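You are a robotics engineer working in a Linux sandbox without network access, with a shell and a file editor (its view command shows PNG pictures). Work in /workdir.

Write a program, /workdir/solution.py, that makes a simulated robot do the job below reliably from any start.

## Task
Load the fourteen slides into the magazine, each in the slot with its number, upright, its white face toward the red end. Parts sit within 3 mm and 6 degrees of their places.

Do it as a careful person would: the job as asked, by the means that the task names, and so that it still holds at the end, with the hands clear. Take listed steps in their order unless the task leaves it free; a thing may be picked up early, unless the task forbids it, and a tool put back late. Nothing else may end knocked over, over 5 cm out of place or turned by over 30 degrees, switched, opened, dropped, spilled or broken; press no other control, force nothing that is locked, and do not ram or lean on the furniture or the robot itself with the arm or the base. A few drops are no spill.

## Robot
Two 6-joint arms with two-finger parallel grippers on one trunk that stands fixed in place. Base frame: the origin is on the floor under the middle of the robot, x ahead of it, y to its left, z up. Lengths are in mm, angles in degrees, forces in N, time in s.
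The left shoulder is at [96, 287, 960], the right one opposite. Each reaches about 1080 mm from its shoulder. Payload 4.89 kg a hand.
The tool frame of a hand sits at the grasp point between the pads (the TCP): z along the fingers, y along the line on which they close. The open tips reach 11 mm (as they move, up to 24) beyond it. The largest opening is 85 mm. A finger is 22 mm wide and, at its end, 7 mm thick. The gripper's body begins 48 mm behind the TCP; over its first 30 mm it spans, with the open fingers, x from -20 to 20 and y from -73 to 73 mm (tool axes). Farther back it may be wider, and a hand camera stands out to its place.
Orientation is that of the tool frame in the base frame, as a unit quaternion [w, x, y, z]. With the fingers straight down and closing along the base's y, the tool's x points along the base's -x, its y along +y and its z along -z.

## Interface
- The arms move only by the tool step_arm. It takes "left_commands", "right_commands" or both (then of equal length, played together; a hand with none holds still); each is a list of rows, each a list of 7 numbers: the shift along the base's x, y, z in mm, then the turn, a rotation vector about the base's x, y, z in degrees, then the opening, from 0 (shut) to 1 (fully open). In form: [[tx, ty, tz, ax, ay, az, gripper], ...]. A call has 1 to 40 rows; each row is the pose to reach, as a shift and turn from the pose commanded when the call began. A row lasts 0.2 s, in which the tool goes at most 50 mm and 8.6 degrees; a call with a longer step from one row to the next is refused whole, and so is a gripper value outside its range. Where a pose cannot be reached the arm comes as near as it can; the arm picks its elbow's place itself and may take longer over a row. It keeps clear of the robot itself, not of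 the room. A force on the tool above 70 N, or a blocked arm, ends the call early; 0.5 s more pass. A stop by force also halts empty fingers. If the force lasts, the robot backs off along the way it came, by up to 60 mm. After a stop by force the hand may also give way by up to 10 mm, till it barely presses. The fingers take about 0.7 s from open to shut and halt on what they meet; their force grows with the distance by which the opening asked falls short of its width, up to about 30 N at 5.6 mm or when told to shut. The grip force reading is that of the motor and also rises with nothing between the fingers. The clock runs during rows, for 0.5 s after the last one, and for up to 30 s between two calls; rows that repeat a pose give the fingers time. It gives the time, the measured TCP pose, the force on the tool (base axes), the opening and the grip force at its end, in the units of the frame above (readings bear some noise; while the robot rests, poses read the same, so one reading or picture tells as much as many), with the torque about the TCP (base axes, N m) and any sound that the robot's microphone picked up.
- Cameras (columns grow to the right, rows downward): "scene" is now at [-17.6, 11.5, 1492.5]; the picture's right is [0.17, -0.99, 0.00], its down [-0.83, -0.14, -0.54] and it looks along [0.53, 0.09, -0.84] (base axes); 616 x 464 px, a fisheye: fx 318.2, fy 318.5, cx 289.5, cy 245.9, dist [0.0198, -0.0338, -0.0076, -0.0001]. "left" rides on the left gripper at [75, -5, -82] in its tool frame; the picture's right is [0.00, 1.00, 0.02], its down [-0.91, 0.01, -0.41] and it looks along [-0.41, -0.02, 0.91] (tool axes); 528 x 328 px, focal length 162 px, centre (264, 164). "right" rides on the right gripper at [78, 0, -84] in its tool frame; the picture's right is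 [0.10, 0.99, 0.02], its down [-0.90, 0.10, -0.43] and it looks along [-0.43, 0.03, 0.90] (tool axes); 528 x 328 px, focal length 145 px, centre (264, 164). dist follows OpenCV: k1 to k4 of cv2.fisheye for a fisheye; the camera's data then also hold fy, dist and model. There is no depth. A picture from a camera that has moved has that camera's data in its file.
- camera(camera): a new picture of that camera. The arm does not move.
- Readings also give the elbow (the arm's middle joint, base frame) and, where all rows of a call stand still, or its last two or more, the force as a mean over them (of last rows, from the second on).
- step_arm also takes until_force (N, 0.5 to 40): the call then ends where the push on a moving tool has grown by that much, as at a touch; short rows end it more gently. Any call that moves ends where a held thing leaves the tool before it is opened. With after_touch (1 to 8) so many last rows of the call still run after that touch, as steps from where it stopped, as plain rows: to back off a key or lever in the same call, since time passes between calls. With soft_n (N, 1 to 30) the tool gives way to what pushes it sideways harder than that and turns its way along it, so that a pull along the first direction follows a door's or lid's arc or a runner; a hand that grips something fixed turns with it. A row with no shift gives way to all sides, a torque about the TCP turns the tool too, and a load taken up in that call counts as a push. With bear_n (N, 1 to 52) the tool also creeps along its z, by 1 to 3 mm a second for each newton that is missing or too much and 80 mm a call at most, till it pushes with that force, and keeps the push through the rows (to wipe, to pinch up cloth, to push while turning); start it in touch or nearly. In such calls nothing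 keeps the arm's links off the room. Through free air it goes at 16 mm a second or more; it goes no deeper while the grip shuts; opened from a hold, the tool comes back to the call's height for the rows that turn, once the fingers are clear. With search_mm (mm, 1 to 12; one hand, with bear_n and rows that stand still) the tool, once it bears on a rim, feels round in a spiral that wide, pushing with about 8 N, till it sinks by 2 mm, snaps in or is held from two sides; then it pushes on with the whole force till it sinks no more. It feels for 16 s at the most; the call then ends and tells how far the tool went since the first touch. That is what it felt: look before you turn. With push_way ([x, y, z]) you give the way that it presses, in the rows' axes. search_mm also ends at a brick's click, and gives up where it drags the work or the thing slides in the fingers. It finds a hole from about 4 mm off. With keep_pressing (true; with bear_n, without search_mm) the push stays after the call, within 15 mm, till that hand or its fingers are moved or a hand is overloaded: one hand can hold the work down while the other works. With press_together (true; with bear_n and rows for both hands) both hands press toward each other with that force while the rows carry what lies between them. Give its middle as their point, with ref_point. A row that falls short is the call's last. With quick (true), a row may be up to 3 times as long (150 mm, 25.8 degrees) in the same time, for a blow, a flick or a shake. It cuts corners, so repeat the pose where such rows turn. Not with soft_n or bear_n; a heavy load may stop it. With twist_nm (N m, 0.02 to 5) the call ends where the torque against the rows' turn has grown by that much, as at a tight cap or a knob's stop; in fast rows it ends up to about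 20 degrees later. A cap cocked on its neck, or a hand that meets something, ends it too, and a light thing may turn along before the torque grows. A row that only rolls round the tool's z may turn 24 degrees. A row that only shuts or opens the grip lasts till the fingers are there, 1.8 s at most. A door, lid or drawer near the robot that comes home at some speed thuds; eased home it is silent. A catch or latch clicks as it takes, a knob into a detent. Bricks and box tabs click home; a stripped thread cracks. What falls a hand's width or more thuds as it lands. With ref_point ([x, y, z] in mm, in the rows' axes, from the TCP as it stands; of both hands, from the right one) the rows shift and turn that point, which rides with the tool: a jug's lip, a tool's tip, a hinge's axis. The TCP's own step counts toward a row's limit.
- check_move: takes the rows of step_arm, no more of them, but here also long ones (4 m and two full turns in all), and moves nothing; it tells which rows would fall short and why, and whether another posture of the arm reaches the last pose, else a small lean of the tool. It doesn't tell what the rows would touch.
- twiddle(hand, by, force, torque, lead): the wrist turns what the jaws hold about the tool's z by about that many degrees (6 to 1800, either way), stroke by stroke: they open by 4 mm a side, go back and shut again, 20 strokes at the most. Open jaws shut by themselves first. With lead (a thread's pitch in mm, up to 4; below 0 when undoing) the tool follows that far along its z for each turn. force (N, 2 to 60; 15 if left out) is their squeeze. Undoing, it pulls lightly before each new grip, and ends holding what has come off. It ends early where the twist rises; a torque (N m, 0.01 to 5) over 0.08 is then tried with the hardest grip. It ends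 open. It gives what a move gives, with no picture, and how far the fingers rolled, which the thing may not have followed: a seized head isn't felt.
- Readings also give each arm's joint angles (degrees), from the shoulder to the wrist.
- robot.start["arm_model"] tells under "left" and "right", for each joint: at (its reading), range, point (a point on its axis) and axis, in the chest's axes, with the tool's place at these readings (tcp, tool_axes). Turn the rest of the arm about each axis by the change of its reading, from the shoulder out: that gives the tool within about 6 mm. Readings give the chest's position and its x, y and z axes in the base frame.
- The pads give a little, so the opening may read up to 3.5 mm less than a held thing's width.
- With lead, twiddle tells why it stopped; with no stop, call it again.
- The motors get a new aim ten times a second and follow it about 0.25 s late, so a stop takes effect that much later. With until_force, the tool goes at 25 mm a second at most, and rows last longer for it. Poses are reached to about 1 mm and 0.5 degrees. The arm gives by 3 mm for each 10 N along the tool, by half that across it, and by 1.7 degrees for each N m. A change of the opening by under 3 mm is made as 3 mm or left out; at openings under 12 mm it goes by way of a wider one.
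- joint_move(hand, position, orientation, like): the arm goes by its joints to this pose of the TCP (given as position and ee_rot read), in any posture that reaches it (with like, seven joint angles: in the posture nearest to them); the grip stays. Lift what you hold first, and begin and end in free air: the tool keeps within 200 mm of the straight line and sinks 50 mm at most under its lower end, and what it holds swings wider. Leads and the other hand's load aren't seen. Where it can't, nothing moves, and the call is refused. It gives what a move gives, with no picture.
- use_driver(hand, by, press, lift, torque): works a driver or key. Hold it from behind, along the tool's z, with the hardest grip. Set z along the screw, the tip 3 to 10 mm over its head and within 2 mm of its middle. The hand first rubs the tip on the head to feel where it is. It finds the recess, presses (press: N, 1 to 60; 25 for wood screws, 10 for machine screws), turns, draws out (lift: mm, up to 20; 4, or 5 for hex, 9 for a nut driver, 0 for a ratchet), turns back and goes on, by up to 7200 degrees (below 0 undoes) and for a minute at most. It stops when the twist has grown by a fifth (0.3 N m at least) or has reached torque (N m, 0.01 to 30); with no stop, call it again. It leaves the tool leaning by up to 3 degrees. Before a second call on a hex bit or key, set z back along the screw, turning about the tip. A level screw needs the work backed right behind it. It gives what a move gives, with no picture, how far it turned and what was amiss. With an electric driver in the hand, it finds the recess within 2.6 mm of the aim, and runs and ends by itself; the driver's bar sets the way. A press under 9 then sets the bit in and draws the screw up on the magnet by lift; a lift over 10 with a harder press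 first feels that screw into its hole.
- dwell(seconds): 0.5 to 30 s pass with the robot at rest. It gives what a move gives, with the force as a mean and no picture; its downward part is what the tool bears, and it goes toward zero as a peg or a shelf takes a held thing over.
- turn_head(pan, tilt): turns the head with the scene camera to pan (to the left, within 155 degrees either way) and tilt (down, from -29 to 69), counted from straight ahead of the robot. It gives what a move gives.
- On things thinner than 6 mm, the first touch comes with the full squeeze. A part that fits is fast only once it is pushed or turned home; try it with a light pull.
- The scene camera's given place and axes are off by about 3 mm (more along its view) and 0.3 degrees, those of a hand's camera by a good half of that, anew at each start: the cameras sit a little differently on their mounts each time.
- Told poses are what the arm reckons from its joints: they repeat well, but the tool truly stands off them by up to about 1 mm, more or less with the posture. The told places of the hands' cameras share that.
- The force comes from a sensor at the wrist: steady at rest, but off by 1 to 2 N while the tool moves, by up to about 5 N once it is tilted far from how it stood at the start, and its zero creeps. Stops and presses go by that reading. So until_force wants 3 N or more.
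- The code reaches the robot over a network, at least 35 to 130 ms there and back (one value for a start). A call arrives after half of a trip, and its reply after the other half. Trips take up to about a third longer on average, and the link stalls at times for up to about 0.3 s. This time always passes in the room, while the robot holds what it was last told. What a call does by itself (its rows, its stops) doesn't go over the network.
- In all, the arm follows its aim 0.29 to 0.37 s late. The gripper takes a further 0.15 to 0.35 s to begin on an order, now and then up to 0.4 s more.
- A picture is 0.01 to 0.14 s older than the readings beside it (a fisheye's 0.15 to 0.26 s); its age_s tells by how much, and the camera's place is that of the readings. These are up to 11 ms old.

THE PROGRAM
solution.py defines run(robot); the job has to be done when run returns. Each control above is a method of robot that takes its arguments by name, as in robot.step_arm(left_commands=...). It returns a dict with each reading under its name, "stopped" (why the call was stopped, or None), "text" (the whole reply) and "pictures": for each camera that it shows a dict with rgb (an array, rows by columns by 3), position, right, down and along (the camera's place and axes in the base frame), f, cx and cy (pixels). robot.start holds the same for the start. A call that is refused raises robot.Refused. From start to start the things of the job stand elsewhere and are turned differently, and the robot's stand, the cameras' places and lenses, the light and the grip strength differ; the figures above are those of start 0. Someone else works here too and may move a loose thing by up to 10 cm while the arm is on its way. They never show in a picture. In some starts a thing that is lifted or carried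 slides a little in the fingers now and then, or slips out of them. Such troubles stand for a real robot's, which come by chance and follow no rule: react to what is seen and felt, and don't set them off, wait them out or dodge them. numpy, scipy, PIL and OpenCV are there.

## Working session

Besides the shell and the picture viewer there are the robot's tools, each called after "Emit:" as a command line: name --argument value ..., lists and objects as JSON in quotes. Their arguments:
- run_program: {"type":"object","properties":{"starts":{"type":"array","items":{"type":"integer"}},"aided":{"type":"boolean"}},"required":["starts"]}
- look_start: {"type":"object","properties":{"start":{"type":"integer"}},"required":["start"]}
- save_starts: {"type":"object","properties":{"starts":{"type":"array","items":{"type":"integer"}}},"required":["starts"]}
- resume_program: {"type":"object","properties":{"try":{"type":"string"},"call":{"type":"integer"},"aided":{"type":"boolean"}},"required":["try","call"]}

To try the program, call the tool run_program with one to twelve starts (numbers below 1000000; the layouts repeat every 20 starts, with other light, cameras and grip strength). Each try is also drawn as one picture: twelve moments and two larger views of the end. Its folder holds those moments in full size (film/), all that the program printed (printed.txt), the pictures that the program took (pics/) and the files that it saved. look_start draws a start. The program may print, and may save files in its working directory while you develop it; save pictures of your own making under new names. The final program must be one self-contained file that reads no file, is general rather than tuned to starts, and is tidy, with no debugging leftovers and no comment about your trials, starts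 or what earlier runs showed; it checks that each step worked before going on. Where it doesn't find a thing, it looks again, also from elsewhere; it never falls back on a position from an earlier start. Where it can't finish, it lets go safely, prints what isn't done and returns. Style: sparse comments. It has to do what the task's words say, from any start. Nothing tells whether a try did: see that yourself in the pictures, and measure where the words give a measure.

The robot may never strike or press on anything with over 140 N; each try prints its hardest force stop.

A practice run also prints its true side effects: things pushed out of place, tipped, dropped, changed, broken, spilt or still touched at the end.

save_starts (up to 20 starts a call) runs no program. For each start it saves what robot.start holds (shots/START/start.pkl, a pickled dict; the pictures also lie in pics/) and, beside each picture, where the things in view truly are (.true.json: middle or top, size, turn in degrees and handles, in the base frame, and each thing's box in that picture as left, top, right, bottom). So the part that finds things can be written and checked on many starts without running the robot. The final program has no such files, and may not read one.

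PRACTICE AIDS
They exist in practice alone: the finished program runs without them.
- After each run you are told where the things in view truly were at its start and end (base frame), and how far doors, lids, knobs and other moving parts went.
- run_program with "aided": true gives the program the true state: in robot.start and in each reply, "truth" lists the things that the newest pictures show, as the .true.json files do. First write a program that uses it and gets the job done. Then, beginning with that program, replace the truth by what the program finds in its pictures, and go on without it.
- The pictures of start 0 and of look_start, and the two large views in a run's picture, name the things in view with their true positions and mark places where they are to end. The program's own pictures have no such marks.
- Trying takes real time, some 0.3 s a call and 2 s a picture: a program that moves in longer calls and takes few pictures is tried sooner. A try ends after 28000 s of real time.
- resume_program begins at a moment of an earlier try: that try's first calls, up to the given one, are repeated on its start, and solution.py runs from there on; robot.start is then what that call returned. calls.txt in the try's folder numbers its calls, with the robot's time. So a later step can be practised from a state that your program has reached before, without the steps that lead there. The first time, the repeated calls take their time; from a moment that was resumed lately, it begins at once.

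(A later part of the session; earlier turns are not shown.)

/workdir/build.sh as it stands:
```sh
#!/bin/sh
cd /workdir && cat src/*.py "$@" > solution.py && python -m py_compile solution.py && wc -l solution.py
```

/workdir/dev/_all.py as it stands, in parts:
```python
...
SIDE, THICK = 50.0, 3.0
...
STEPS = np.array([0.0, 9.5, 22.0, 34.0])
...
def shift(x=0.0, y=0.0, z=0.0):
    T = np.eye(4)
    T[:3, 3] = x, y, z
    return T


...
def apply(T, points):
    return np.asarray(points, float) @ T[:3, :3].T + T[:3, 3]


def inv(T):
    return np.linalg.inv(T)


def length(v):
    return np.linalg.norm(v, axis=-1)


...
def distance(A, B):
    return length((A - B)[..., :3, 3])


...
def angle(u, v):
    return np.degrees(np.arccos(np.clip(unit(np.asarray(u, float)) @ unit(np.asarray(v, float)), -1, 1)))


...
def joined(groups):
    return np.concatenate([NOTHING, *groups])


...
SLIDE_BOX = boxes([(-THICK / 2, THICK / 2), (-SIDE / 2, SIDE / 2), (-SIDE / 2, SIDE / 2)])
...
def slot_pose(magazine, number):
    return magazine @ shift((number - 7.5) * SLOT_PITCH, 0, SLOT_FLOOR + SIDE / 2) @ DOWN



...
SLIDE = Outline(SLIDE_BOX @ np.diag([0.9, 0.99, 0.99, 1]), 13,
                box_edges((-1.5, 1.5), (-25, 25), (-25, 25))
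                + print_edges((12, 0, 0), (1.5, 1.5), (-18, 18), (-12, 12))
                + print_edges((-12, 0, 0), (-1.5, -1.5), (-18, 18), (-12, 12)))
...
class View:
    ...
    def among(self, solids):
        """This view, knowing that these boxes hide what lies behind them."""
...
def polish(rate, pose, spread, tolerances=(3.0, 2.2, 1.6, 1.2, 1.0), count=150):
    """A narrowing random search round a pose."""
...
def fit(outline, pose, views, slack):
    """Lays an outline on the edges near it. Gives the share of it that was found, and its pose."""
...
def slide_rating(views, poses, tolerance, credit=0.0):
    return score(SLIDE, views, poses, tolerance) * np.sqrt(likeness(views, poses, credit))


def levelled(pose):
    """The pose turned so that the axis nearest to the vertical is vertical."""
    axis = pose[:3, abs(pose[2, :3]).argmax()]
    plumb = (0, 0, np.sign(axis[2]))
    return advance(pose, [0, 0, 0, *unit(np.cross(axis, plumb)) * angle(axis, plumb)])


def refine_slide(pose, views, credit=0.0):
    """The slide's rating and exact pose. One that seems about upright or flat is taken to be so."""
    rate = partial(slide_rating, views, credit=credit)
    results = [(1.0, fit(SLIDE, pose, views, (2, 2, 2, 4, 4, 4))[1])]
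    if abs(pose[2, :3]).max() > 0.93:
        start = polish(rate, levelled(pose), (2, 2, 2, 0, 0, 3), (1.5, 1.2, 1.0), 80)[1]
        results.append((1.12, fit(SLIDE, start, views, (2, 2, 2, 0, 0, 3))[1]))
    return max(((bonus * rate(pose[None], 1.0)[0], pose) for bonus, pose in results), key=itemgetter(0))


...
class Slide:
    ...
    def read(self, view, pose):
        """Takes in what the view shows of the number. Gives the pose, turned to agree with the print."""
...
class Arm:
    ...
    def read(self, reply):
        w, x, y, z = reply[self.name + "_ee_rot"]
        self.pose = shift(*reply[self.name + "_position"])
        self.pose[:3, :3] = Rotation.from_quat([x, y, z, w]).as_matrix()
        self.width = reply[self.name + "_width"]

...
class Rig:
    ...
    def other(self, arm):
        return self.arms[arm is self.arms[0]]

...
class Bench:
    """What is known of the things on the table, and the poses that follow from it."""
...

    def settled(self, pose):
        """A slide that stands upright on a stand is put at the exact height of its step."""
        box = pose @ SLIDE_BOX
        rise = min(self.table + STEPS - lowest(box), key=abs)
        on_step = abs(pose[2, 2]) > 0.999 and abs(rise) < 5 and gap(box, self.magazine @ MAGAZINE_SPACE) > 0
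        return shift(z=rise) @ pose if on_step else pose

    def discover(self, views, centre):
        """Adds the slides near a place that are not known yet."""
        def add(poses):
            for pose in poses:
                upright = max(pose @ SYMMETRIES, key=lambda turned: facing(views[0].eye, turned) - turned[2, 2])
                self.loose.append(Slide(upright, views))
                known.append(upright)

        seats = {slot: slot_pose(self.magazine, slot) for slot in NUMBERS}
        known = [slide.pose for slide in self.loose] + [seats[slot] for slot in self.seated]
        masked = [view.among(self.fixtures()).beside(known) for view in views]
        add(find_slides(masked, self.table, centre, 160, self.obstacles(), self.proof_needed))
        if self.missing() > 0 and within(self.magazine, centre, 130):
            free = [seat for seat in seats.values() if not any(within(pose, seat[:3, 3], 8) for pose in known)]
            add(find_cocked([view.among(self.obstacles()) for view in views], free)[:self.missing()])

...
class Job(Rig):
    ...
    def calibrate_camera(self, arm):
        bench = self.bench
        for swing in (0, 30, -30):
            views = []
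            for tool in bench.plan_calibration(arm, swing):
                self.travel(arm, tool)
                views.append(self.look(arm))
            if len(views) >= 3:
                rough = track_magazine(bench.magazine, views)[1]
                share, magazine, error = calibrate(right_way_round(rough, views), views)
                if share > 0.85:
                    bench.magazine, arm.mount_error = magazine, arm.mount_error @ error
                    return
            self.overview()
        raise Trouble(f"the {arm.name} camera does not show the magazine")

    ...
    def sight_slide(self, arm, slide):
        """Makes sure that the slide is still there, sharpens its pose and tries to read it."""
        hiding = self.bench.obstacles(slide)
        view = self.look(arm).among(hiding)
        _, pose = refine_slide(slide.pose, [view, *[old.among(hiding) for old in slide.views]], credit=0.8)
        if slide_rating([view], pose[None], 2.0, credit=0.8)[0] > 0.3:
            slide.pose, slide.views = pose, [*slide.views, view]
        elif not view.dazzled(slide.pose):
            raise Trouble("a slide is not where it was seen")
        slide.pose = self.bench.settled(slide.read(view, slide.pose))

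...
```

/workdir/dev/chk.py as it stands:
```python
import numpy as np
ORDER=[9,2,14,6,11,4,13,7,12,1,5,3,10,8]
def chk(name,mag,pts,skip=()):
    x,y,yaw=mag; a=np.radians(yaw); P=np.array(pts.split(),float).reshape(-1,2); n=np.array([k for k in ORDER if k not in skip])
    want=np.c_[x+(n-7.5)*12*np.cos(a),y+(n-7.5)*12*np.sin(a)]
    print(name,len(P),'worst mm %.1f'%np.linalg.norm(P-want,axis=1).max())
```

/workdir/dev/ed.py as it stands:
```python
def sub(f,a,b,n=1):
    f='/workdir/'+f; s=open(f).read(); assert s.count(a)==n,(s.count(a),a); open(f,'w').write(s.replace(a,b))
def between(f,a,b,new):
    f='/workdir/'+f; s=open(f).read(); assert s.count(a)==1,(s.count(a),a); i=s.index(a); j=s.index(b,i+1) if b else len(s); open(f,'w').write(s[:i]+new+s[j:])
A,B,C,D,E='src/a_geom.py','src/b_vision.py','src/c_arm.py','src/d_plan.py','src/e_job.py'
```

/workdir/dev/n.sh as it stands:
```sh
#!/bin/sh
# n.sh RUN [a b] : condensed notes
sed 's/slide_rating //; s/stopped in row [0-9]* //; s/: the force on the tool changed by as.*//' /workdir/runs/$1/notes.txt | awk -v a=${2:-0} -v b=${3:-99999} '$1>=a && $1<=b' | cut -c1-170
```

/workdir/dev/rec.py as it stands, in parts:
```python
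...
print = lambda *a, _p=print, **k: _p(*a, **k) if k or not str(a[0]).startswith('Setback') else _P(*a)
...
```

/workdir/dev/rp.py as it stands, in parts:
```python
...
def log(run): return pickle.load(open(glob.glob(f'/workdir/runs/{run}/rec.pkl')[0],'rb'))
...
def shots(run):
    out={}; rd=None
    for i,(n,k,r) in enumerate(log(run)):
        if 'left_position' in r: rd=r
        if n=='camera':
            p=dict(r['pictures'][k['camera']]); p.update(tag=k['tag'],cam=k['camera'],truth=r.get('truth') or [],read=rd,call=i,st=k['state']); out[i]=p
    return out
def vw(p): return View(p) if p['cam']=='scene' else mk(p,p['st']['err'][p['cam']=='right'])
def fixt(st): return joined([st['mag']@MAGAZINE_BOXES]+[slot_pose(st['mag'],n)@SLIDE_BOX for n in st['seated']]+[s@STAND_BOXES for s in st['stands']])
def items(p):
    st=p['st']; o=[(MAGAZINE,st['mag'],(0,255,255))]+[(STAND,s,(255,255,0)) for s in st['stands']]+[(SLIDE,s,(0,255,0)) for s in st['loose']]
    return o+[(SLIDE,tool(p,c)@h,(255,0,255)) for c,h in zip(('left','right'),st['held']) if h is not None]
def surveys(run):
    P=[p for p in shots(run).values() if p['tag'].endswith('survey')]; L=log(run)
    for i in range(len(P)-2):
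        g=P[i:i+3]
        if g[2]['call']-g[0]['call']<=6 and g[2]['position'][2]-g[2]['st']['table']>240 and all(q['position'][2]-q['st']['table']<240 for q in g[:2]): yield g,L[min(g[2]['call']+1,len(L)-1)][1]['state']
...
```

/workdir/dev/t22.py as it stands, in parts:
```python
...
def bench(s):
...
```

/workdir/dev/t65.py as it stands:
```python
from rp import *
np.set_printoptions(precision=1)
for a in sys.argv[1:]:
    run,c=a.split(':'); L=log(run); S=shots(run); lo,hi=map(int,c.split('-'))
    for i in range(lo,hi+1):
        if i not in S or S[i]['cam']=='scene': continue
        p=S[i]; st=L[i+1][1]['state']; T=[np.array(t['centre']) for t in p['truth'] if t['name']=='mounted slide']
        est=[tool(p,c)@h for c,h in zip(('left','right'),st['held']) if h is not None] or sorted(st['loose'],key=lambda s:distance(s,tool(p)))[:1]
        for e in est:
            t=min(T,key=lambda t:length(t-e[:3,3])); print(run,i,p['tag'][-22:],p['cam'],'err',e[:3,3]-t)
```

```bash
cd /workdir/dev; python3 t65.py 031_start37:50-66; ./n.sh 031_start37 286 312 | cut -c1-100; python3 - <<'E'
from rp import *
np.set_printoptions(precision=1)
for run in ['031_start37','031_start57','030_start57','031_start77','030_start17']:
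  for g,st in list(surveys(run))[:2]:
    T=[np.array(t['centre']) for p in g for t in p['truth'] if t['name']=='mounted slide']
    o=[]
    for e in st['loose']:
        t=min(T,key=lambda t:length(t-e[:3,3])); s=min(st['stands'],key=lambda s:distance(s,e))
        if 3<length(t-e[:3,3])<50: o.append('%s@%s'%(e[:3,3]-t,(apply(inv(s),e[:3,3])-(0,0,25))[[0,2]].round()))
  print(run,*o)
S=shots('031_start37')
for i in (297,301,304):
    p=S[min(S,key=lambda k:abs(k-i))]; seat=slot_pose(p['st']['mag'],12)
    print(p['call'],p['tag'],[(apply(inv(seat),t['centre']),t['yaw'],t['tilt']) for t in p['truth'] if t['name']=='mounted slide' and length(seat[:2,3]-t['centre'][:2])<9])
E
```

```text
031_start37 51 e/approach/sight_slide left err [ 0.2  0.6 -0. ]
031_start37 53 e/approach/sight_slide left err [ 0.9 -0.  -9.5]
031_start37 55 e/approach/sight_slide left err [0.8 0.7 0.5]
031_start37 57 e/approach/sight_slide left err [ 2.2 -0.1 -9.5]
031_start37 59 k/approach/sight_slide left err [0.8 0.7 0.5]
031_start37 61 k/approach/sight_slide left err [ 3.7 -0.1 -9.5]
031_start37 65 pick/sight_hold left err [ 3.8 -0.2 -7.3]
286 find_hold 0.75 d[-1.6  0.7  1.9 -0.7  0.2 -0.6] n=1 
289 fit mag 0.78 [ 1.3 -0.3 -0.2] 
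290 find_hold 0.82 d[ 0.   0.4 -0.   0.1  1.  -0.2] n=1 
292 STOP insert/feel (right hand)
294 STOP insert/feel (right hand)
297 fit mag 0.89 [ 1.  -0.7  0.4] 
301 fit mag 0.83 [-1.5 -1.2 -0.1] 
301 read_band 2 0.69 0.53 
304 fit mag 0.92 [-0.3 -0.3  0.1] 
304 read_band 2 0.68 0.51 
304 TROUBLE load slide 12 is not seen in its slot
304 Setback: slide 12 is not seen in its slot
310 track mag 0.95 [ 1.  -0.8  0.2] 
310 track mag 0.95 [ 0. -0. -0.] 
310 find_slides [649. 344.]:  
031_start37
031_start57 [ 1.5 -0.7 -2.9]@[ 1. 19.] [ 1.4 -1.  -3.9]@[ 1. 18.] [ 5.1 -0.1 -2. ]@[ 5. 20.] [ 0.1 -1.5 -3.1]@[65. 31.] [ 1.3 -0.1 -3.3]@[66. 31.] [-0.6 -0.4 -3.8]@[-55.   5.]
030_start57 [ 2.2 -1.2 -3.7]@[ 2. 18.] [ 1.1 -1.2 -3.3]@[-47.   6.] [ 0.9 -0.9 -3.1]@[66. 31.] [ 1.8 -1.9 -3.7]@[ 2. 18.] [ 5.7 -1.5 -1.7]@[ 6. 20.]
031_start77
030_start17
297 insert [(array([ -0.7,  -0.7, -14.8]), 135.0, 4)]
301 inspect/read_slot [(array([1.6, 1. , 0.2]), 136.0, 1)]
304 inspect/read_slot [(array([0.1, 2.4, 0.2]), 136.0, 1)]
```

```bash
cd /workdir/dev; python3 - <<'E'
from ed import *
between(D,'    def settled(self','    def discover','''    def step_height(self, pose):
        """The exact height of a slide that stands upright on a step of a stand; None for any other."""
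        for stand, step in product(self.stands, STEPS[1:]):
            offset = apply(inv(stand), pose[:3, 3]) - (0, 0, step + SIDE / 2)
            if abs(pose[2, 2]) > 0.995 and (abs(offset) < (85, 115, 5)).all():
                return self.table + step + SIDE / 2
        return None

''')
sub(E,'self.bench.settled(slide.read(view, slide.pose))','slide.read(view, slide.pose)')
sub(E,'''        _, pose = refine_slide(slide.pose, [view, *[old.among(hiding) for old in slide.views]], credit=0.8)
''','''        views = [view, *[old.among(hiding) for old in slide.views]]
        _, pose = refine_slide(slide.pose, views, credit=0.8, height=self.bench.step_height(slide.pose))
''')
between(B,'def refine_slide(','    return max(((bonus','''def refine_slide(pose, views, credit=0.0, height=None):
    """The slide's rating and exact pose. One that seems about upright or flat is taken to be so."""
    rate = partial(slide_rating, views, credit=credit)
    pose, slack = (pose, (2, 2, 2)) if height is None else (shift(z=height - pose[2, 3]) @ pose, (2, 2, 0))
    results = [(1.0, fit(SLIDE, pose, views, (*slack, 4, 4, 4))[1])]
    if abs(pose[2, :3]).max() > 0.93:
        start = polish(rate, levelled(pose), (*slack, 0, 0, 3), (1.5, 1.2, 1.0), 80)[1]
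        results.append((1.12, fit(SLIDE, start, views, (*slack, 0, 0, 3))[1]))
''')
sub(E,'for swing in (0, 30, -30):','for swing, least in ((0, 0.85), (30, 0.82), (-30, 0.78)):')
sub(E,'if share > 0.85:','if share > least:')
E
cat > t68.py <<'E'
from rp import *
np.set_printoptions(precision=1)
for run in sys.argv[1:]:
    L=log(run); S=shots(run); out=[]; low=9
    for g,st in list(surveys(run))[:2]:
        V=[vw(p) for p in g]; b=Bench([]); b.magazine,b.stands,b.table=st['mag'],st['stands'],st['table']
        for pose in st['loose'][len(g[0]['st']['loose']):]:
            views=list(V); err=None
            for i,p in S.items():
                if not p['tag'].endswith('sight_slide'): continue
                ch=[a for a,c in zip(p['st']['loose'],L[i+1][1]['state']['loose']) if a is not c and not np.allclose(a,c)]
                if not ch or distance(ch[0],pose)>15: continue
                hid=joined([fixt(p['st'])]+[a@SLIDE_BOX for a in p['st']['loose'] if a is not ch[0]]); v=vw(p).among(hid)
                q=refine_slide(pose,[v]+[o.among(hid) for o in views],.8,b.step_height(pose))[1]; r=slide_rating([v],q[None],2.,.8)[0]; low=min(low,r)
                if r>.3: pose=q; views.append(v)
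                t=min((np.array(t['centre']) for t in p['truth'] if t['name']=='mounted slide'),key=lambda t:length(t-pose[:3,3])); err=np.r_[pose[:3,3]-t,angle(abs(pose[:3,2]),(0,0,1))]
                if L[i+1][1]['tag'].endswith('pick/feel'): break
            if err is not None: out.append(err)
    o=np.array(out); print(run,len(o),'xy',np.sort(length(o[:,:2]))[-3:],'z',abs(o[:,2]).max().round(1),'tilt',np.sort(o[:,3])[-3:],'low %.2f'%low,flush=True)
E
python3 t68.py 031_start37 031_start57 030_start57 023_start100 & python3 t68.py 030_start17 023_start107 024_start108 031_start36; wait
```

```text
030_start17 14 xy [1.6 1.6 1.7] z 0.6 tilt [0. 0. 0.] low 0.37
031_start37 14 xy [1.1 1.4 1.5] z 1.0 tilt [0. 0. 0.] low 0.60
023_start107 14 xy [0.9 1.2 1.4] z 1.0 tilt [0. 0. 0.] low 0.45
031_start57 13 xy [0.8 0.9 0.9] z 0.7 tilt [0. 0. 0.] low 0.35
024_start108 14 xy [1.5 1.5 1.8] z 1.8 tilt [0. 0. 0.] low 0.59
030_start57 12 xy [0.8 1.  1. ] z 0.6 tilt [0. 0. 0.] low 0.49
031_start36 14 xy [1.  1.1 1.3] z 0.5 tilt [0. 0. 0.] low 0.54
023_start100 14 xy [0.7 0.8 1. ] z 0.7 tilt [0. 0. 0.] low 0.67
```

```bash
cd /workdir; ./build.sh; awk 'length>120' solution.py; diff old/final1.py solution.py | grep '^>' | cut -c3- | head -120; python3 - <<'E'
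import ast,re,collections
s=open('/workdir/solution.py').read(); t=ast.parse(s); w=collections.Counter(re.findall(r'\w+',s))
names={n.name for n in ast.walk(t) if isinstance(n,(ast.FunctionDef,ast.ClassDef))}|{n.id for n in ast.walk(t) if isinstance(n,ast.Name) and isinstance(n.ctx,ast.Store)}|{n.attr for n in ast.walk(t) if isinstance(n,ast.Attribute) and isinstance(n.ctx,ast.Store)}
print('unused',[n for n in names if w[n]<2])
E
```

```text
1622 solution.py
POST = boxes([(-1, 1), (-1, 1), (-CEILING, CEILING)])
def table_grid(room, step):
    return apply(room, np.mgrid[0:720:step, -100:1250:step, :1].T[0])
def find_stands(view, room):
    grid = table_grid(room, 10)
def red_ended(view, room):
    grid = table_grid(room @ shift(z=32), 3)
    front = max((turn("z", yaw / 2) @ shift(x, 0, table) for yaw in range(-50, 51) for x in range(120, 600, 3)),
    return max((front @ shift(y=-y) for y in range(100, 950, 2)),
def refine_slide(pose, views, credit=0.0, height=None):
    pose, slack = (pose, (2, 2, 2)) if height is None else (shift(z=height - pose[2, 3]) @ pose, (2, 2, 0))
    results = [(1.0, fit(SLIDE, pose, views, (*slack, 4, 4, 4))[1])]
        start = polish(rate, levelled(pose), (*slack, 0, 0, 3), (1.5, 1.2, 1.0), 80)[1]
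        results.append((1.12, fit(SLIDE, start, views, (*slack, 0, 0, 3))[1]))
    odds = np.exp(np.minimum(0.06 * z, -0.02 * z) - 0.06 * abs(x) - 0.05 * np.sqrt(abs(swing).clip(0, 9))
                  - 0.3 * (twist != 0))
        plain = abs(pose[2, :3]).max() > 0.999 and abs(foot - STEPS).min() < 4
    def step_height(self, pose):
        """The exact height of a slide that stands upright on a step of a stand; None for any other."""
        for stand, step in product(self.stands, STEPS[1:]):
            offset = apply(inv(stand), pose[:3, 3]) - (0, 0, step + SIDE / 2)
            if abs(pose[2, 2]) > 0.995 and (abs(offset) < (85, 115, 5)).all():
                return self.table + step + SIDE / 2
        return None

    def clearance(self, place):
        return gap(shift(*place) @ POST, self.obstacles())

        places = places[(apply(inv(self.room), places)[:, :2] > 50).all(1)]
                   + 3 * max(0, 75 - self.clearance(place)))
    def plan_calibration(self, arm, swing):
        """Up to five poses that look at the magazine from as many sides as the arm reaches."""
        centre = self.magazine[:3, 3]
        stances = ((-120, 20, 205, 0), (-60, 92, 160, 30), (0, 20, 235, 0), (60, 92, 160, 30), (120, 20, 205, 0),
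                   (-50, 130, 170, 50), (50, 130, 170, 50), (0, 70, 200, 45), (-25, 180, 150, 60), (25, 180, 150, 60))
        tools = [eye_pose(arm, centre, bearing(centre - arm.base) + swing + azimuth, *stance)
                 for azimuth, *stance in stances]
        return [tool for tool in tools if self.allows(arm, tool)][:5]

    def fits(self, arm, hold, slot, margin=True):
        """Whether the arm can put a slide that it holds so into a slot; a hold not yet taken needs a margin."""
        highest, lift, room = (14, 120, 6) if margin else (16.5, 55, 2.75)
        return (release_height(hold) < highest and self.allows(arm, tool, shift(z=lift) @ tool)
                and gap(tool @ gripper_boxes(WIDE)[4:], self.fixtures()) > room)
    def plan_stopover(self, arm, hold, margin=True):
            if neighbours(slot) < 2 and self.fits(arm, hold @ face, slot, margin):
        bench, findings = self.bench, []
            view = self.gaze(*direction)
            if direction == GAZES[0]:
                bench.room = find_room(view, bench.table)
            stands = find_stands(view, bench.room)
            guesses = displaced(bench.magazine) if bench.seated else red_ended(view, bench.room)
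            share, magazine = find_magazine(view, guesses, stands)
        bench.middle, bench.loose = np.mean([bench.magazine, *bench.stands], axis=0)[:3, 3], []
    def feel_table(self, spot):
        for swing, least in ((0, 0.85), (30, 0.82), (-30, 0.78)):
            views = []
            for tool in bench.plan_calibration(arm, swing):
                self.travel(arm, tool)
                views.append(self.look(arm))
                if share > least:
        views = [view, *[old.among(hiding) for old in slide.views]]
        _, pose = refine_slide(slide.pose, views, credit=0.8, height=self.bench.step_height(slide.pose))
            seat, height = slot_pose(bench.magazine, slot) @ face, min(release_height(arm.held), 12.5)
                goal = shift(*bench.magazine[:2, :2] @ offset, height) @ seat @ inv(arm.held)
            if bench.fits(arm, arm.held, number, margin=False):
            if not regrips and (stopover := bench.plan_stopover(arm, arm.held, margin=False)):
        for _ in range(3):
            spot = self.bench.bare_spot()
            self.feel_table(spot)
            self.overview()
            if self.bench.clearance(spot) > 40:
                break
unused ['run']
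```

```bash
cd /workdir; cp solution.py old/final2.py; md5sum solution.py
```

```text
69f6f631840a16b1d97ff5daa0f1a9da  solution.py
```

Emit:
run_program --starts '[200,203,205,208,217,212,216]' --aided false

```text
start 200: the program ran to its end; ended at 1046 s after 550 calls; force stops 0; side effects: none; picture: runs/032_start200/film.png
truly, at the start (base frame, mm): slide magazine middle [771.0, 113.0, 756.0], turned -178.0 degrees; mounted slide middle [940.0, -138.0, 798.0], turned -117.0 degrees; mounted slide middle [887.0, 553.0, 786.0], turned 59.0 degrees; mounted slide middle [751.0, 453.0, 774.0], turned 59.0 degrees; mounted slide middle [882.0, -109.0, 786.0], turned 63.0 degrees; mounted slide middle [807.0, 419.0, 786.0], turned 59.0 degrees; mounted slide middle [786.0, 538.0, 773.0], turned -115.0 degrees; mounted slide middle [847.0, -179.0, 786.0], turned 63.0 degrees; mounted slide middle [943.0, 520.0, 798.0], turned 59.0 degrees; mounted slide middle [847.0, 486.0, 786.0], turned -121.0 degrees; mounted slide middle [810.0, -75.0, 773.0], turned -114.0 degrees; mounted slide middle [863.0, 386.0, 798.0], turned 59.0 degrees; mounted slide middle [975.0, -68.0, 798.0], turned -116.0 degrees; mounted slide middle [917.0, -39.0, 786.0], turned -116.0 degrees; mounted slide middle [858.0, -10.0, 774.0], turned 64.0 degrees; sorting stand middle [882.0, -109.0, 761.0], turned -116.0 degrees
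truly, at the end (base frame, mm): slide magazine middle [771.0, 113.0, 756.0], turned -178.0 degrees; mounted slide middle [754.0, 112.0, 776.0], turned 92.0 degrees; mounted slide middle [693.0, 110.0, 776.0], turned 93.0 degrees; mounted slide middle [789.0, 113.0, 776.0], turned 92.0 degrees; mounted slide middle [729.0, 111.0, 776.0], turned 92.0 degrees; mounted slide middle [813.0, 115.0, 776.0], turned 93.0 degrees; mounted slide middle [705.0, 111.0, 776.0], turned 92.0 degrees; mounted slide middle [778.0, 113.0, 776.0], turned 93.0 degrees; mounted slide middle [718.0, 111.0, 776.0], turned 92.0 degrees; mounted slide middle [801.0, 114.0, 776.0], turned 93.0 degrees; mounted slide middle [742.0, 111.0, 776.0], turned 92.0 degrees; mounted slide middle [766.0, 112.0, 776.0], turned 93.0 degrees
Setback: no handover brings the slide upright
All slides are in their slots.

start 203: the program ran to its end; ended at 988 s after 567 calls; force stops 0; side effects: none; picture: runs/032_start203/film.png
truly, at the start (base frame, mm): slide magazine middle [742.0, 70.0, 765.0], turned 8.0 degrees; mounted slide middle [763.0, -173.0, 782.0], turned 85.0 degrees; mounted slide middle [820.0, 263.0, 795.0], turned 100.0 degrees; mounted slide middle [777.0, -93.0, 782.0], turned 80.0 degrees; mounted slide middle [838.0, -190.0, 795.0], turned -101.0 degrees; mounted slide middle [730.0, 332.0, 782.0], turned -83.0 degrees; mounted slide middle [756.0, 251.0, 783.0], turned -80.0 degrees; mounted slide middle [916.0, -125.0, 807.0], turned 79.0 degrees; mounted slide middle [857.0, 428.0, 807.0], turned 100.0 degrees; mounted slide middle [824.0, -267.0, 795.0], turned 80.0 degrees; mounted slide middle [884.0, 274.0, 807.0], turned 100.0 degrees;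 mounted slide middle [806.0, 340.0, 795.0], turned -80.0 degrees; mounted slide middle [902.0, -202.0, 807.0], turned -100.0 degrees; mounted slide middle [853.0, -113.0, 795.0], turned 80.0 degrees; mounted slide middle [793.0, 416.0, 795.0], turned -80.0 degrees
truly, at the end (base frame, mm): slide magazine middle [742.0, 70.0, 765.0], turned 8.0 degrees; mounted slide middle [760.0, 72.0, 784.0], turned -82.0 degrees; mounted slide middle [677.0, 62.0, 784.0], turned -82.0 degrees; mounted slide middle [820.0, 81.0, 784.0], turned -82.0 degrees; mounted slide middle [724.0, 68.0, 784.0], turned -82.0 degrees; mounted slide middle [784.0, 76.0, 784.0], turned -82.0 degrees; mounted slide middle [701.0, 65.0, 784.0], turned -82.0 degrees; mounted slide middle [808.0, 80.0, 784.0], turned -82.0 degrees; mounted slide middle [736.0, 69.0, 784.0], turned -82.0 degrees; mounted slide middle [796.0, 78.0, 784.0], turned -82.0 degrees; mounted slide middle [665.0, 59.0, 784.0], turned -82.0 degrees; mounted slide middle [713.0, 66.0, 784.0], turned -82.0 degrees; mounted slide middle [689.0, 64.0, 784.0], turned -82.0 degrees; mounted slide middle [772.0, 75.0, 784.0], turned -82.0 degrees; mounted slide middle [748.0, 70.0, 784.0], turned -82.0 degrees
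Setback: slide 4 is not seen in its slot
Setback: the slide slipped out of the right hand
Setback: slide 13 is not seen in its slot
All slides are in their slots.

start 205: the program ran to its end; ended at 666 s after 432 calls; force stops 0; side effects: none; picture: runs/032_start205/film.png
truly, at the start (base frame, mm): slide magazine middle [556.0, 162.0, 760.0], turned 40.0 degrees; mounted slide middle [659.0, 435.0, 778.0], turned 93.0 degrees; mounted slide middle [675.0, 367.0, 778.0], turned 97.0 degrees; mounted slide middle [789.0, 388.0, 803.0], turned -77.0 degrees; mounted slide middle [691.0, 526.0, 791.0], turned 103.0 degrees; mounted slide middle [726.0, 373.0, 791.0], turned 103.0 degrees; mounted slide middle [754.0, 540.0, 803.0], turned 103.0 degrees; mounted slide middle [708.0, 450.0, 791.0], turned -77.0 degrees; mounted slide middle [654.0, 20.0, 778.0], turned 104.0 degrees; mounted slide middle [781.0, -29.0, 803.0], turned -79.0 degrees; mounted slide middle [667.0, -61.0, 778.0], turned 96.0 degrees; mounted slide middle [702.0, 35.0, 791.0], turned -79.0 degrees; mounted slide middle [718.0, -41.0, 791.0], turned -79.0 degrees; mounted slide middle [766.0, 48.0, 803.0], turned 101.0 degrees; mounted slide middle [733.0, -118.0, 791.0], turned -79.0 degrees; sorting stand middle [718.0, -41.0, 766.0], turned -79.0 degrees
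truly, at the end (base frame, mm): slide magazine middle [556.0, 162.0, 760.0], turned 40.0 degrees; mounted slide middle [570.0, 173.0, 780.0], turned -50.0 degrees; mounted slide middle [506.0, 120.0, 780.0], turned -50.0 degrees; mounted slide middle [616.0, 213.0, 780.0], turned -50.0 degrees; mounted slide middle [542.0, 151.0, 780.0], turned -50.0 degrees; mounted slide middle [589.0, 189.0, 780.0], turned -50.0 degrees; mounted slide middle [524.0, 135.0, 780.0], turned -50.0 degrees; mounted slide middle [606.0, 205.0, 780.0], turned -50.0 degrees; mounted slide middle [552.0, 158.0, 780.0], turned -50.0 degrees; mounted slide middle [597.0, 197.0, 780.0], turned -50.0 degrees; mounted slide middle [497.0, 111.0, 780.0], turned -50.0 degrees; mounted slide middle [534.0, 143.0, 780.0], turned -50.0 degrees; mounted slide middle [515.0, 127.0, 780.0], turned -50.0 degrees; mounted slide middle [579.0, 182.0, 780.0], turned -50.0 degrees; mounted slide middle [561.0, 166.0, 780.0], turned -50.0 degrees
All slides are in their slots.

start 208: the program ran to its end; ended at 797 s after 477 calls; force stops 0; side effects: none; picture: runs/032_start208/film.png
truly, at the start (base frame, mm): slide magazine middle [703.0, 55.0, 766.0], turned -9.0 degrees; mounted slide middle [941.0, 208.0, 809.0], turned 96.0 degrees; mounted slide middle [830.0, -151.0, 797.0], turned -91.0 degrees; mounted slide middle [812.0, 196.0, 785.0], turned 96.0 degrees; mounted slide middle [749.0, -150.0, 784.0], turned -91.0 degrees; mounted slide middle [753.0, -247.0, 784.0], turned -89.0 degrees; mounted slide middle [828.0, -229.0, 797.0], turned -91.0 degrees; mounted slide middle [926.0, 363.0, 809.0], turned -84.0 degrees; mounted slide middle [893.0, -230.0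, 809.0], turned -91.0 degrees; mounted slide middle [789.0, 283.0, 784.0], turned 87.0 degrees; mounted slide middle [862.0, 357.0, 797.0], turned -84.0 degrees; mounted slide middle [827.0, -307.0, 797.0], turned 89.0 degrees; mounted slide middle [877.0, 202.0, 797.0], turned -84.0 degrees; mounted slide middle [895.0, -152.0, 809.0], turned 89.0 degrees; mounted slide middle [869.0, 279.0, 797.0], turned 96.0 degrees; sorting stand middle [828.0, -229.0, 772.0], turned -91.0 degrees
truly, at the end (base frame, mm): slide magazine middle [703.0, 55.0, 766.0], turned -9.0 degrees; mounted slide middle [721.0, 52.0, 786.0], turned -99.0 degrees; mounted slide middle [638.0, 65.0, 786.0], turned -99.0 degrees; mounted slide middle [780.0, 43.0, 786.0], turned -99.0 degrees; mounted slide middle [685.0, 57.0, 786.0], turned -99.0 degrees; mounted slide middle [744.0, 47.0, 786.0], turned -99.0 degrees; mounted slide middle [661.0, 62.0, 786.0], turned -100.0 degrees; mounted slide middle [768.0, 44.0, 786.0], turned -99.0 degrees; mounted slide middle [697.0, 56.0, 786.0], turned -99.0 degrees; mounted slide middle [756.0, 45.0, 786.0], turned -99.0 degrees; mounted slide middle [626.0, 67.0, 786.0], turned -99.0 degrees; mounted slide middle [673.0, 60.0, 786.0], turned -99.0 degrees; mounted slide middle [650.0, 64.0, 786.0], turned -99.0 degrees; mounted slide middle [732.0, 50.0, 786.0], turned -99.0 degrees; mounted slide middle [708.0, 53.0, 786.0], turned -99.0 degrees
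Setback: the slide slipped out of the left hand
All slides are in their slots.

start 217: the program ran to its end; ended at 1108 s after 576 calls; force stops 0; side effects: none; picture: runs/032_start217/film.png
truly, at the start (base frame, mm): slide magazine middle [680.0, 346.0, 761.0], turned -134.0 degrees; mounted slide middle [682.0, 585.0, 791.0], turned 84.0 degrees; mounted slide middle [617.0, 591.0, 779.0], turned 84.0 degrees; mounted slide middle [698.0, 740.0, 791.0], turned 84.0 degrees; mounted slide middle [690.0, 662.0, 791.0], turned 84.0 degrees; mounted slide middle [636.0, 667.0, 778.0], turned 86.0 degrees; mounted slide middle [763.0, 733.0, 803.0], turned 84.0 degrees; mounted slide middle [747.0, 578.0, 803.0], turned 84.0 degrees; mounted slide middle [738.0, 66.0, 791.0], turned 91.0 degrees; mounted slide middle [686.0, 65.0, 778.0], turned 87.0 degrees; mounted slide middle [689.0, 155.0, 778.0], turned -101.0 degrees; mounted slide middle [803.0, 67.0, 803.0], turned 91.0 degrees; mounted slide middle [802.0, 145.0, 803.0], turned 91.0 degrees; mounted slide middle [737.0, 144.0, 791.0], turned -89.0 degrees; mounted slide middle [739.0, -12.0, 791.0], turned 91.0 degrees; sorting stand middle [738.0, 66.0, 766.0], turned -89.0 degrees
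truly, at the end (base frame, mm): slide magazine middle [680.0, 346.0, 761.0], turned -134.0 degrees; mounted slide middle [667.0, 332.0, 780.0], turned 136.0 degrees; mounted slide middle [725.0, 393.0, 780.0], turned 136.0 degrees; mounted slide middle [625.0, 290.0, 780.0], turned 136.0 degrees; mounted slide middle [692.0, 359.0, 780.0], turned 136.0 degrees; mounted slide middle [650.0, 316.0, 780.0], turned 136.0 degrees; mounted slide middle [709.0, 376.0, 780.0], turned 136.0 degrees; mounted slide middle [634.0, 298.0, 780.0], turned 135.0 degrees; mounted slide middle [684.0, 350.0, 780.0], turned 136.0 degrees; mounted slide middle [643.0, 307.0, 780.0], turned 136.0 degrees; mounted slide middle [735.0, 401.0, 780.0], turned 136.0 degrees; mounted slide middle [700.0, 367.0, 780.0], turned 136.0 degrees; mounted slide middle [718.0, 384.0, 780.0], turned 136.0 degrees; mounted slide middle [659.0, 324.0, 780.0], turned 135.0 degrees; mounted slide middle [675.0, 341.0, 780.0], turned 136.0 degrees
All slides are in their slots.

start 212: the program ran to its end; ended at 735 s after 437 calls; force stops 0; side effects: none; picture: runs/032_start212/film.png
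truly, at the start (base frame, mm): slide magazine middle [703.0, 173.0, 765.0], turned -157.0 degrees; mounted slide middle [707.0, -125.0, 784.0], turned 84.0 degrees; mounted slide middle [882.0, 366.0, 808.0], turned -74.0 degrees; mounted slide middle [838.0, 516.0, 808.0], turned -74.0 degrees; mounted slide middle [798.0, 423.0, 796.0], turned 106.0 degrees; mounted slide middle [743.0, 326.0, 783.0], turned 112.0 degrees; mounted slide middle [836.0, -137.0, 808.0], turned -96.0 degrees; mounted slide middle [772.0, -131.0, 796.0], turned 84.0 degrees; mounted slide middle [779.0, -53.0, 796.0], turned 84.0 degrees; mounted slide middle [776.0, 498.0, 796.0], turned -73.0 degrees; mounted slide middle [819.0, 348.0, 796.0], turned 107.0 degrees; mounted slide middle [729.0, -61.0, 783.0], turned -112.0 degrees; mounted slide middle [764.0, -208.0, 796.0], turned 84.0 degrees; mounted slide middle [735.0, 405.0, 784.0], turned 107.0 degrees; mounted slide middle [844.0, -59.0, 808.0], turned -96.0 degrees; sorting stand middle [798.0, 423.0, 771.0], turned -74.0 degrees
truly, at the end (base frame, mm): slide magazine middle [703.0, 173.0, 765.0], turned -157.0 degrees; mounted slide middle [686.0, 165.0, 785.0], turned 113.0 degrees; mounted slide middle [631.0, 143.0, 785.0], turned 113.0 degrees; mounted slide middle [720.0, 180.0, 785.0], turned 113.0 degrees; mounted slide middle [664.0, 156.0, 785.0], turned 113.0 degrees; mounted slide middle [742.0, 189.0, 785.0], turned 113.0 degrees; mounted slide middle [642.0, 148.0, 785.0], turned 113.0 degrees; mounted slide middle [708.0, 176.0, 785.0], turned 113.0 degrees; mounted slide middle [653.0, 152.0, 785.0], turned 113.0 degrees; mounted slide middle [731.0, 184.0, 785.0], turned 113.0 degrees; mounted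 slide middle [753.0, 194.0, 785.0], turned 113.0 degrees; mounted slide middle [675.0, 162.0, 785.0], turned 113.0 degrees; mounted slide middle [698.0, 170.0, 785.0], turned 113.0 degrees
All slides are in their slots.

start 216: the program ran to its end; ended at 1048 s after 559 calls; force stops 0; side effects: none; picture: runs/032_start216/film.png
truly, at the start (base frame, mm): slide magazine middle [718.0, 81.0, 752.0], turned -171.0 degrees; mounted slide middle [746.0, -322.0, 783.0], turned -80.0 degrees; mounted slide middle [900.0, 352.0, 795.0], turned 87.0 degrees; mounted slide middle [891.0, 196.0, 795.0], turned 87.0 degrees; mounted slide middle [749.0, 283.0, 770.0], turned 88.0 degrees; mounted slide middle [835.0, 356.0, 783.0], turned 87.0 degrees; mounted slide middle [831.0, 278.0, 783.0], turned 87.0 degrees; mounted slide middle [826.0, 200.0, 783.0], turned 87.0 degrees; mounted slide middle [797.0, -234.0, 795.0], turned 100.0 degrees; mounted slide middle [745.0, 199.0, 770.0], turned 80.0 degrees; mounted slide middle [784.0, -157.0, 795.0], turned 100.0 degrees; mounted slide middle [720.0, -168.0, 783.0], turned -80.0 degrees; mounted slide middle [686.0, -257.0, 770.0], turned 93.0 degrees; mounted slide middle [642.0, -194.0, 770.0], turned 100.0 degrees; mounted slide middle [733.0, -245.0, 783.0], turned -80.0 degrees; sorting stand middle [733.0, -245.0, 758.0], turned -80.0 degrees
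truly, at the end (base frame, mm): slide magazine middle [718.0, 81.0, 752.0], turned -171.0 degrees; mounted slide middle [700.0, 78.0, 772.0], turned 99.0 degrees; mounted slide middle [641.0, 70.0, 772.0], turned 99.0 degrees; mounted slide middle [736.0, 83.0, 772.0], turned 99.0 degrees; mounted slide middle [676.0, 75.0, 772.0], turned 99.0 degrees; mounted slide middle [759.0, 87.0, 772.0], turned 99.0 degrees; mounted slide middle [652.0, 71.0, 772.0], turned 99.0 degrees; mounted slide middle [724.0, 81.0, 772.0], turned 99.0 degrees; mounted slide middle [664.0, 72.0, 772.0], turned 99.0 degrees; mounted slide middle [747.0, 85.0, 772.0], turned 99.0 degrees; mounted slide middle [688.0, 76.0, 772.0], turned 99.0 degrees; mounted slide middle [711.0, 79.0, 772.0], turned 99.0 degrees
All slides are in their slots.
```

```bash
cd /workdir/dev; python3 - <<'E'
from chk import *
chk(200,(771,113,-178),'754 112 693 110 789 113 729 111 813 115 705 111 778 113 718 111 801 114 742 111 766 112',[1,2,3])
chk(203,(742,70,8),'760 72 677 62 820 81 724 68 784 76 701 65 808 80 736 69 796 78 665 59 713 66 689 64 772 75 748 70')
chk(205,(556,162,40),'570 173 506 120 616 213 542 151 589 189 524 135 606 205 552 158 597 197 497 111 534 143 515 127 579 182 561 166')
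chk(208,(703,55,-9),'721 52 638 65 780 43 685 57 744 47 661 62 768 44 697 56 756 45 626 67 673 60 650 64 732 50 708 53')
chk(217,(680,346,-134),'667 332 725 393 625 290 692 359 650 316 709 376 634 298 684 350 643 307 735 401 700 367 718 384 659 324 675 341')
chk(212,(703,173,-157),'686 165 631 143 720 180 664 156 742 189 642 148 708 176 653 152 731 184 753 194 675 162 698 170',[1,2])
chk(216,(718,81,-171),'700 78 641 70 736 83 676 75 759 87 652 71 724 81 664 72 747 85 688 76 711 79',[1,2,3])
E
cat > ends.py <<'E'
import sys,glob,cv2,numpy as np
ims=[]
for r in sys.argv[1:]:
    r,_,k=r.partition(':')
    f=sorted(glob.glob(f'/workdir/runs/{r}/pics/*.png'),key=lambda x:int(x.split('/')[-1].split('_')[0]))
    im=cv2.imread(f[-15+int(k or 1)])[125:275,204:324]
    im=(255*(im/np.percentile(im,99.5)).clip(0,1)**.7).astype(np.uint8); im=cv2.resize(im[::-1,::-1],None,fx=1.8,fy=1.8,interpolation=cv2.INTER_CUBIC)
    cv2.putText(im,r,(3,265),0,.5,(0,0,0),1); ims.append(im)
cv2.imwrite('/workdir/m1.png',np.hstack(ims))
E
python3 ends.py 032_start200 032_start212 032_start216 032_start203 029_start16 029_start15:7
```

```text
200 11 worst mm 1.4
203 14 worst mm 1.6
205 14 worst mm 1.1
208 14 worst mm 1.6
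217 14 worst mm 1.4
212 12 worst mm 1.1
216 11 worst mm 1.5
```

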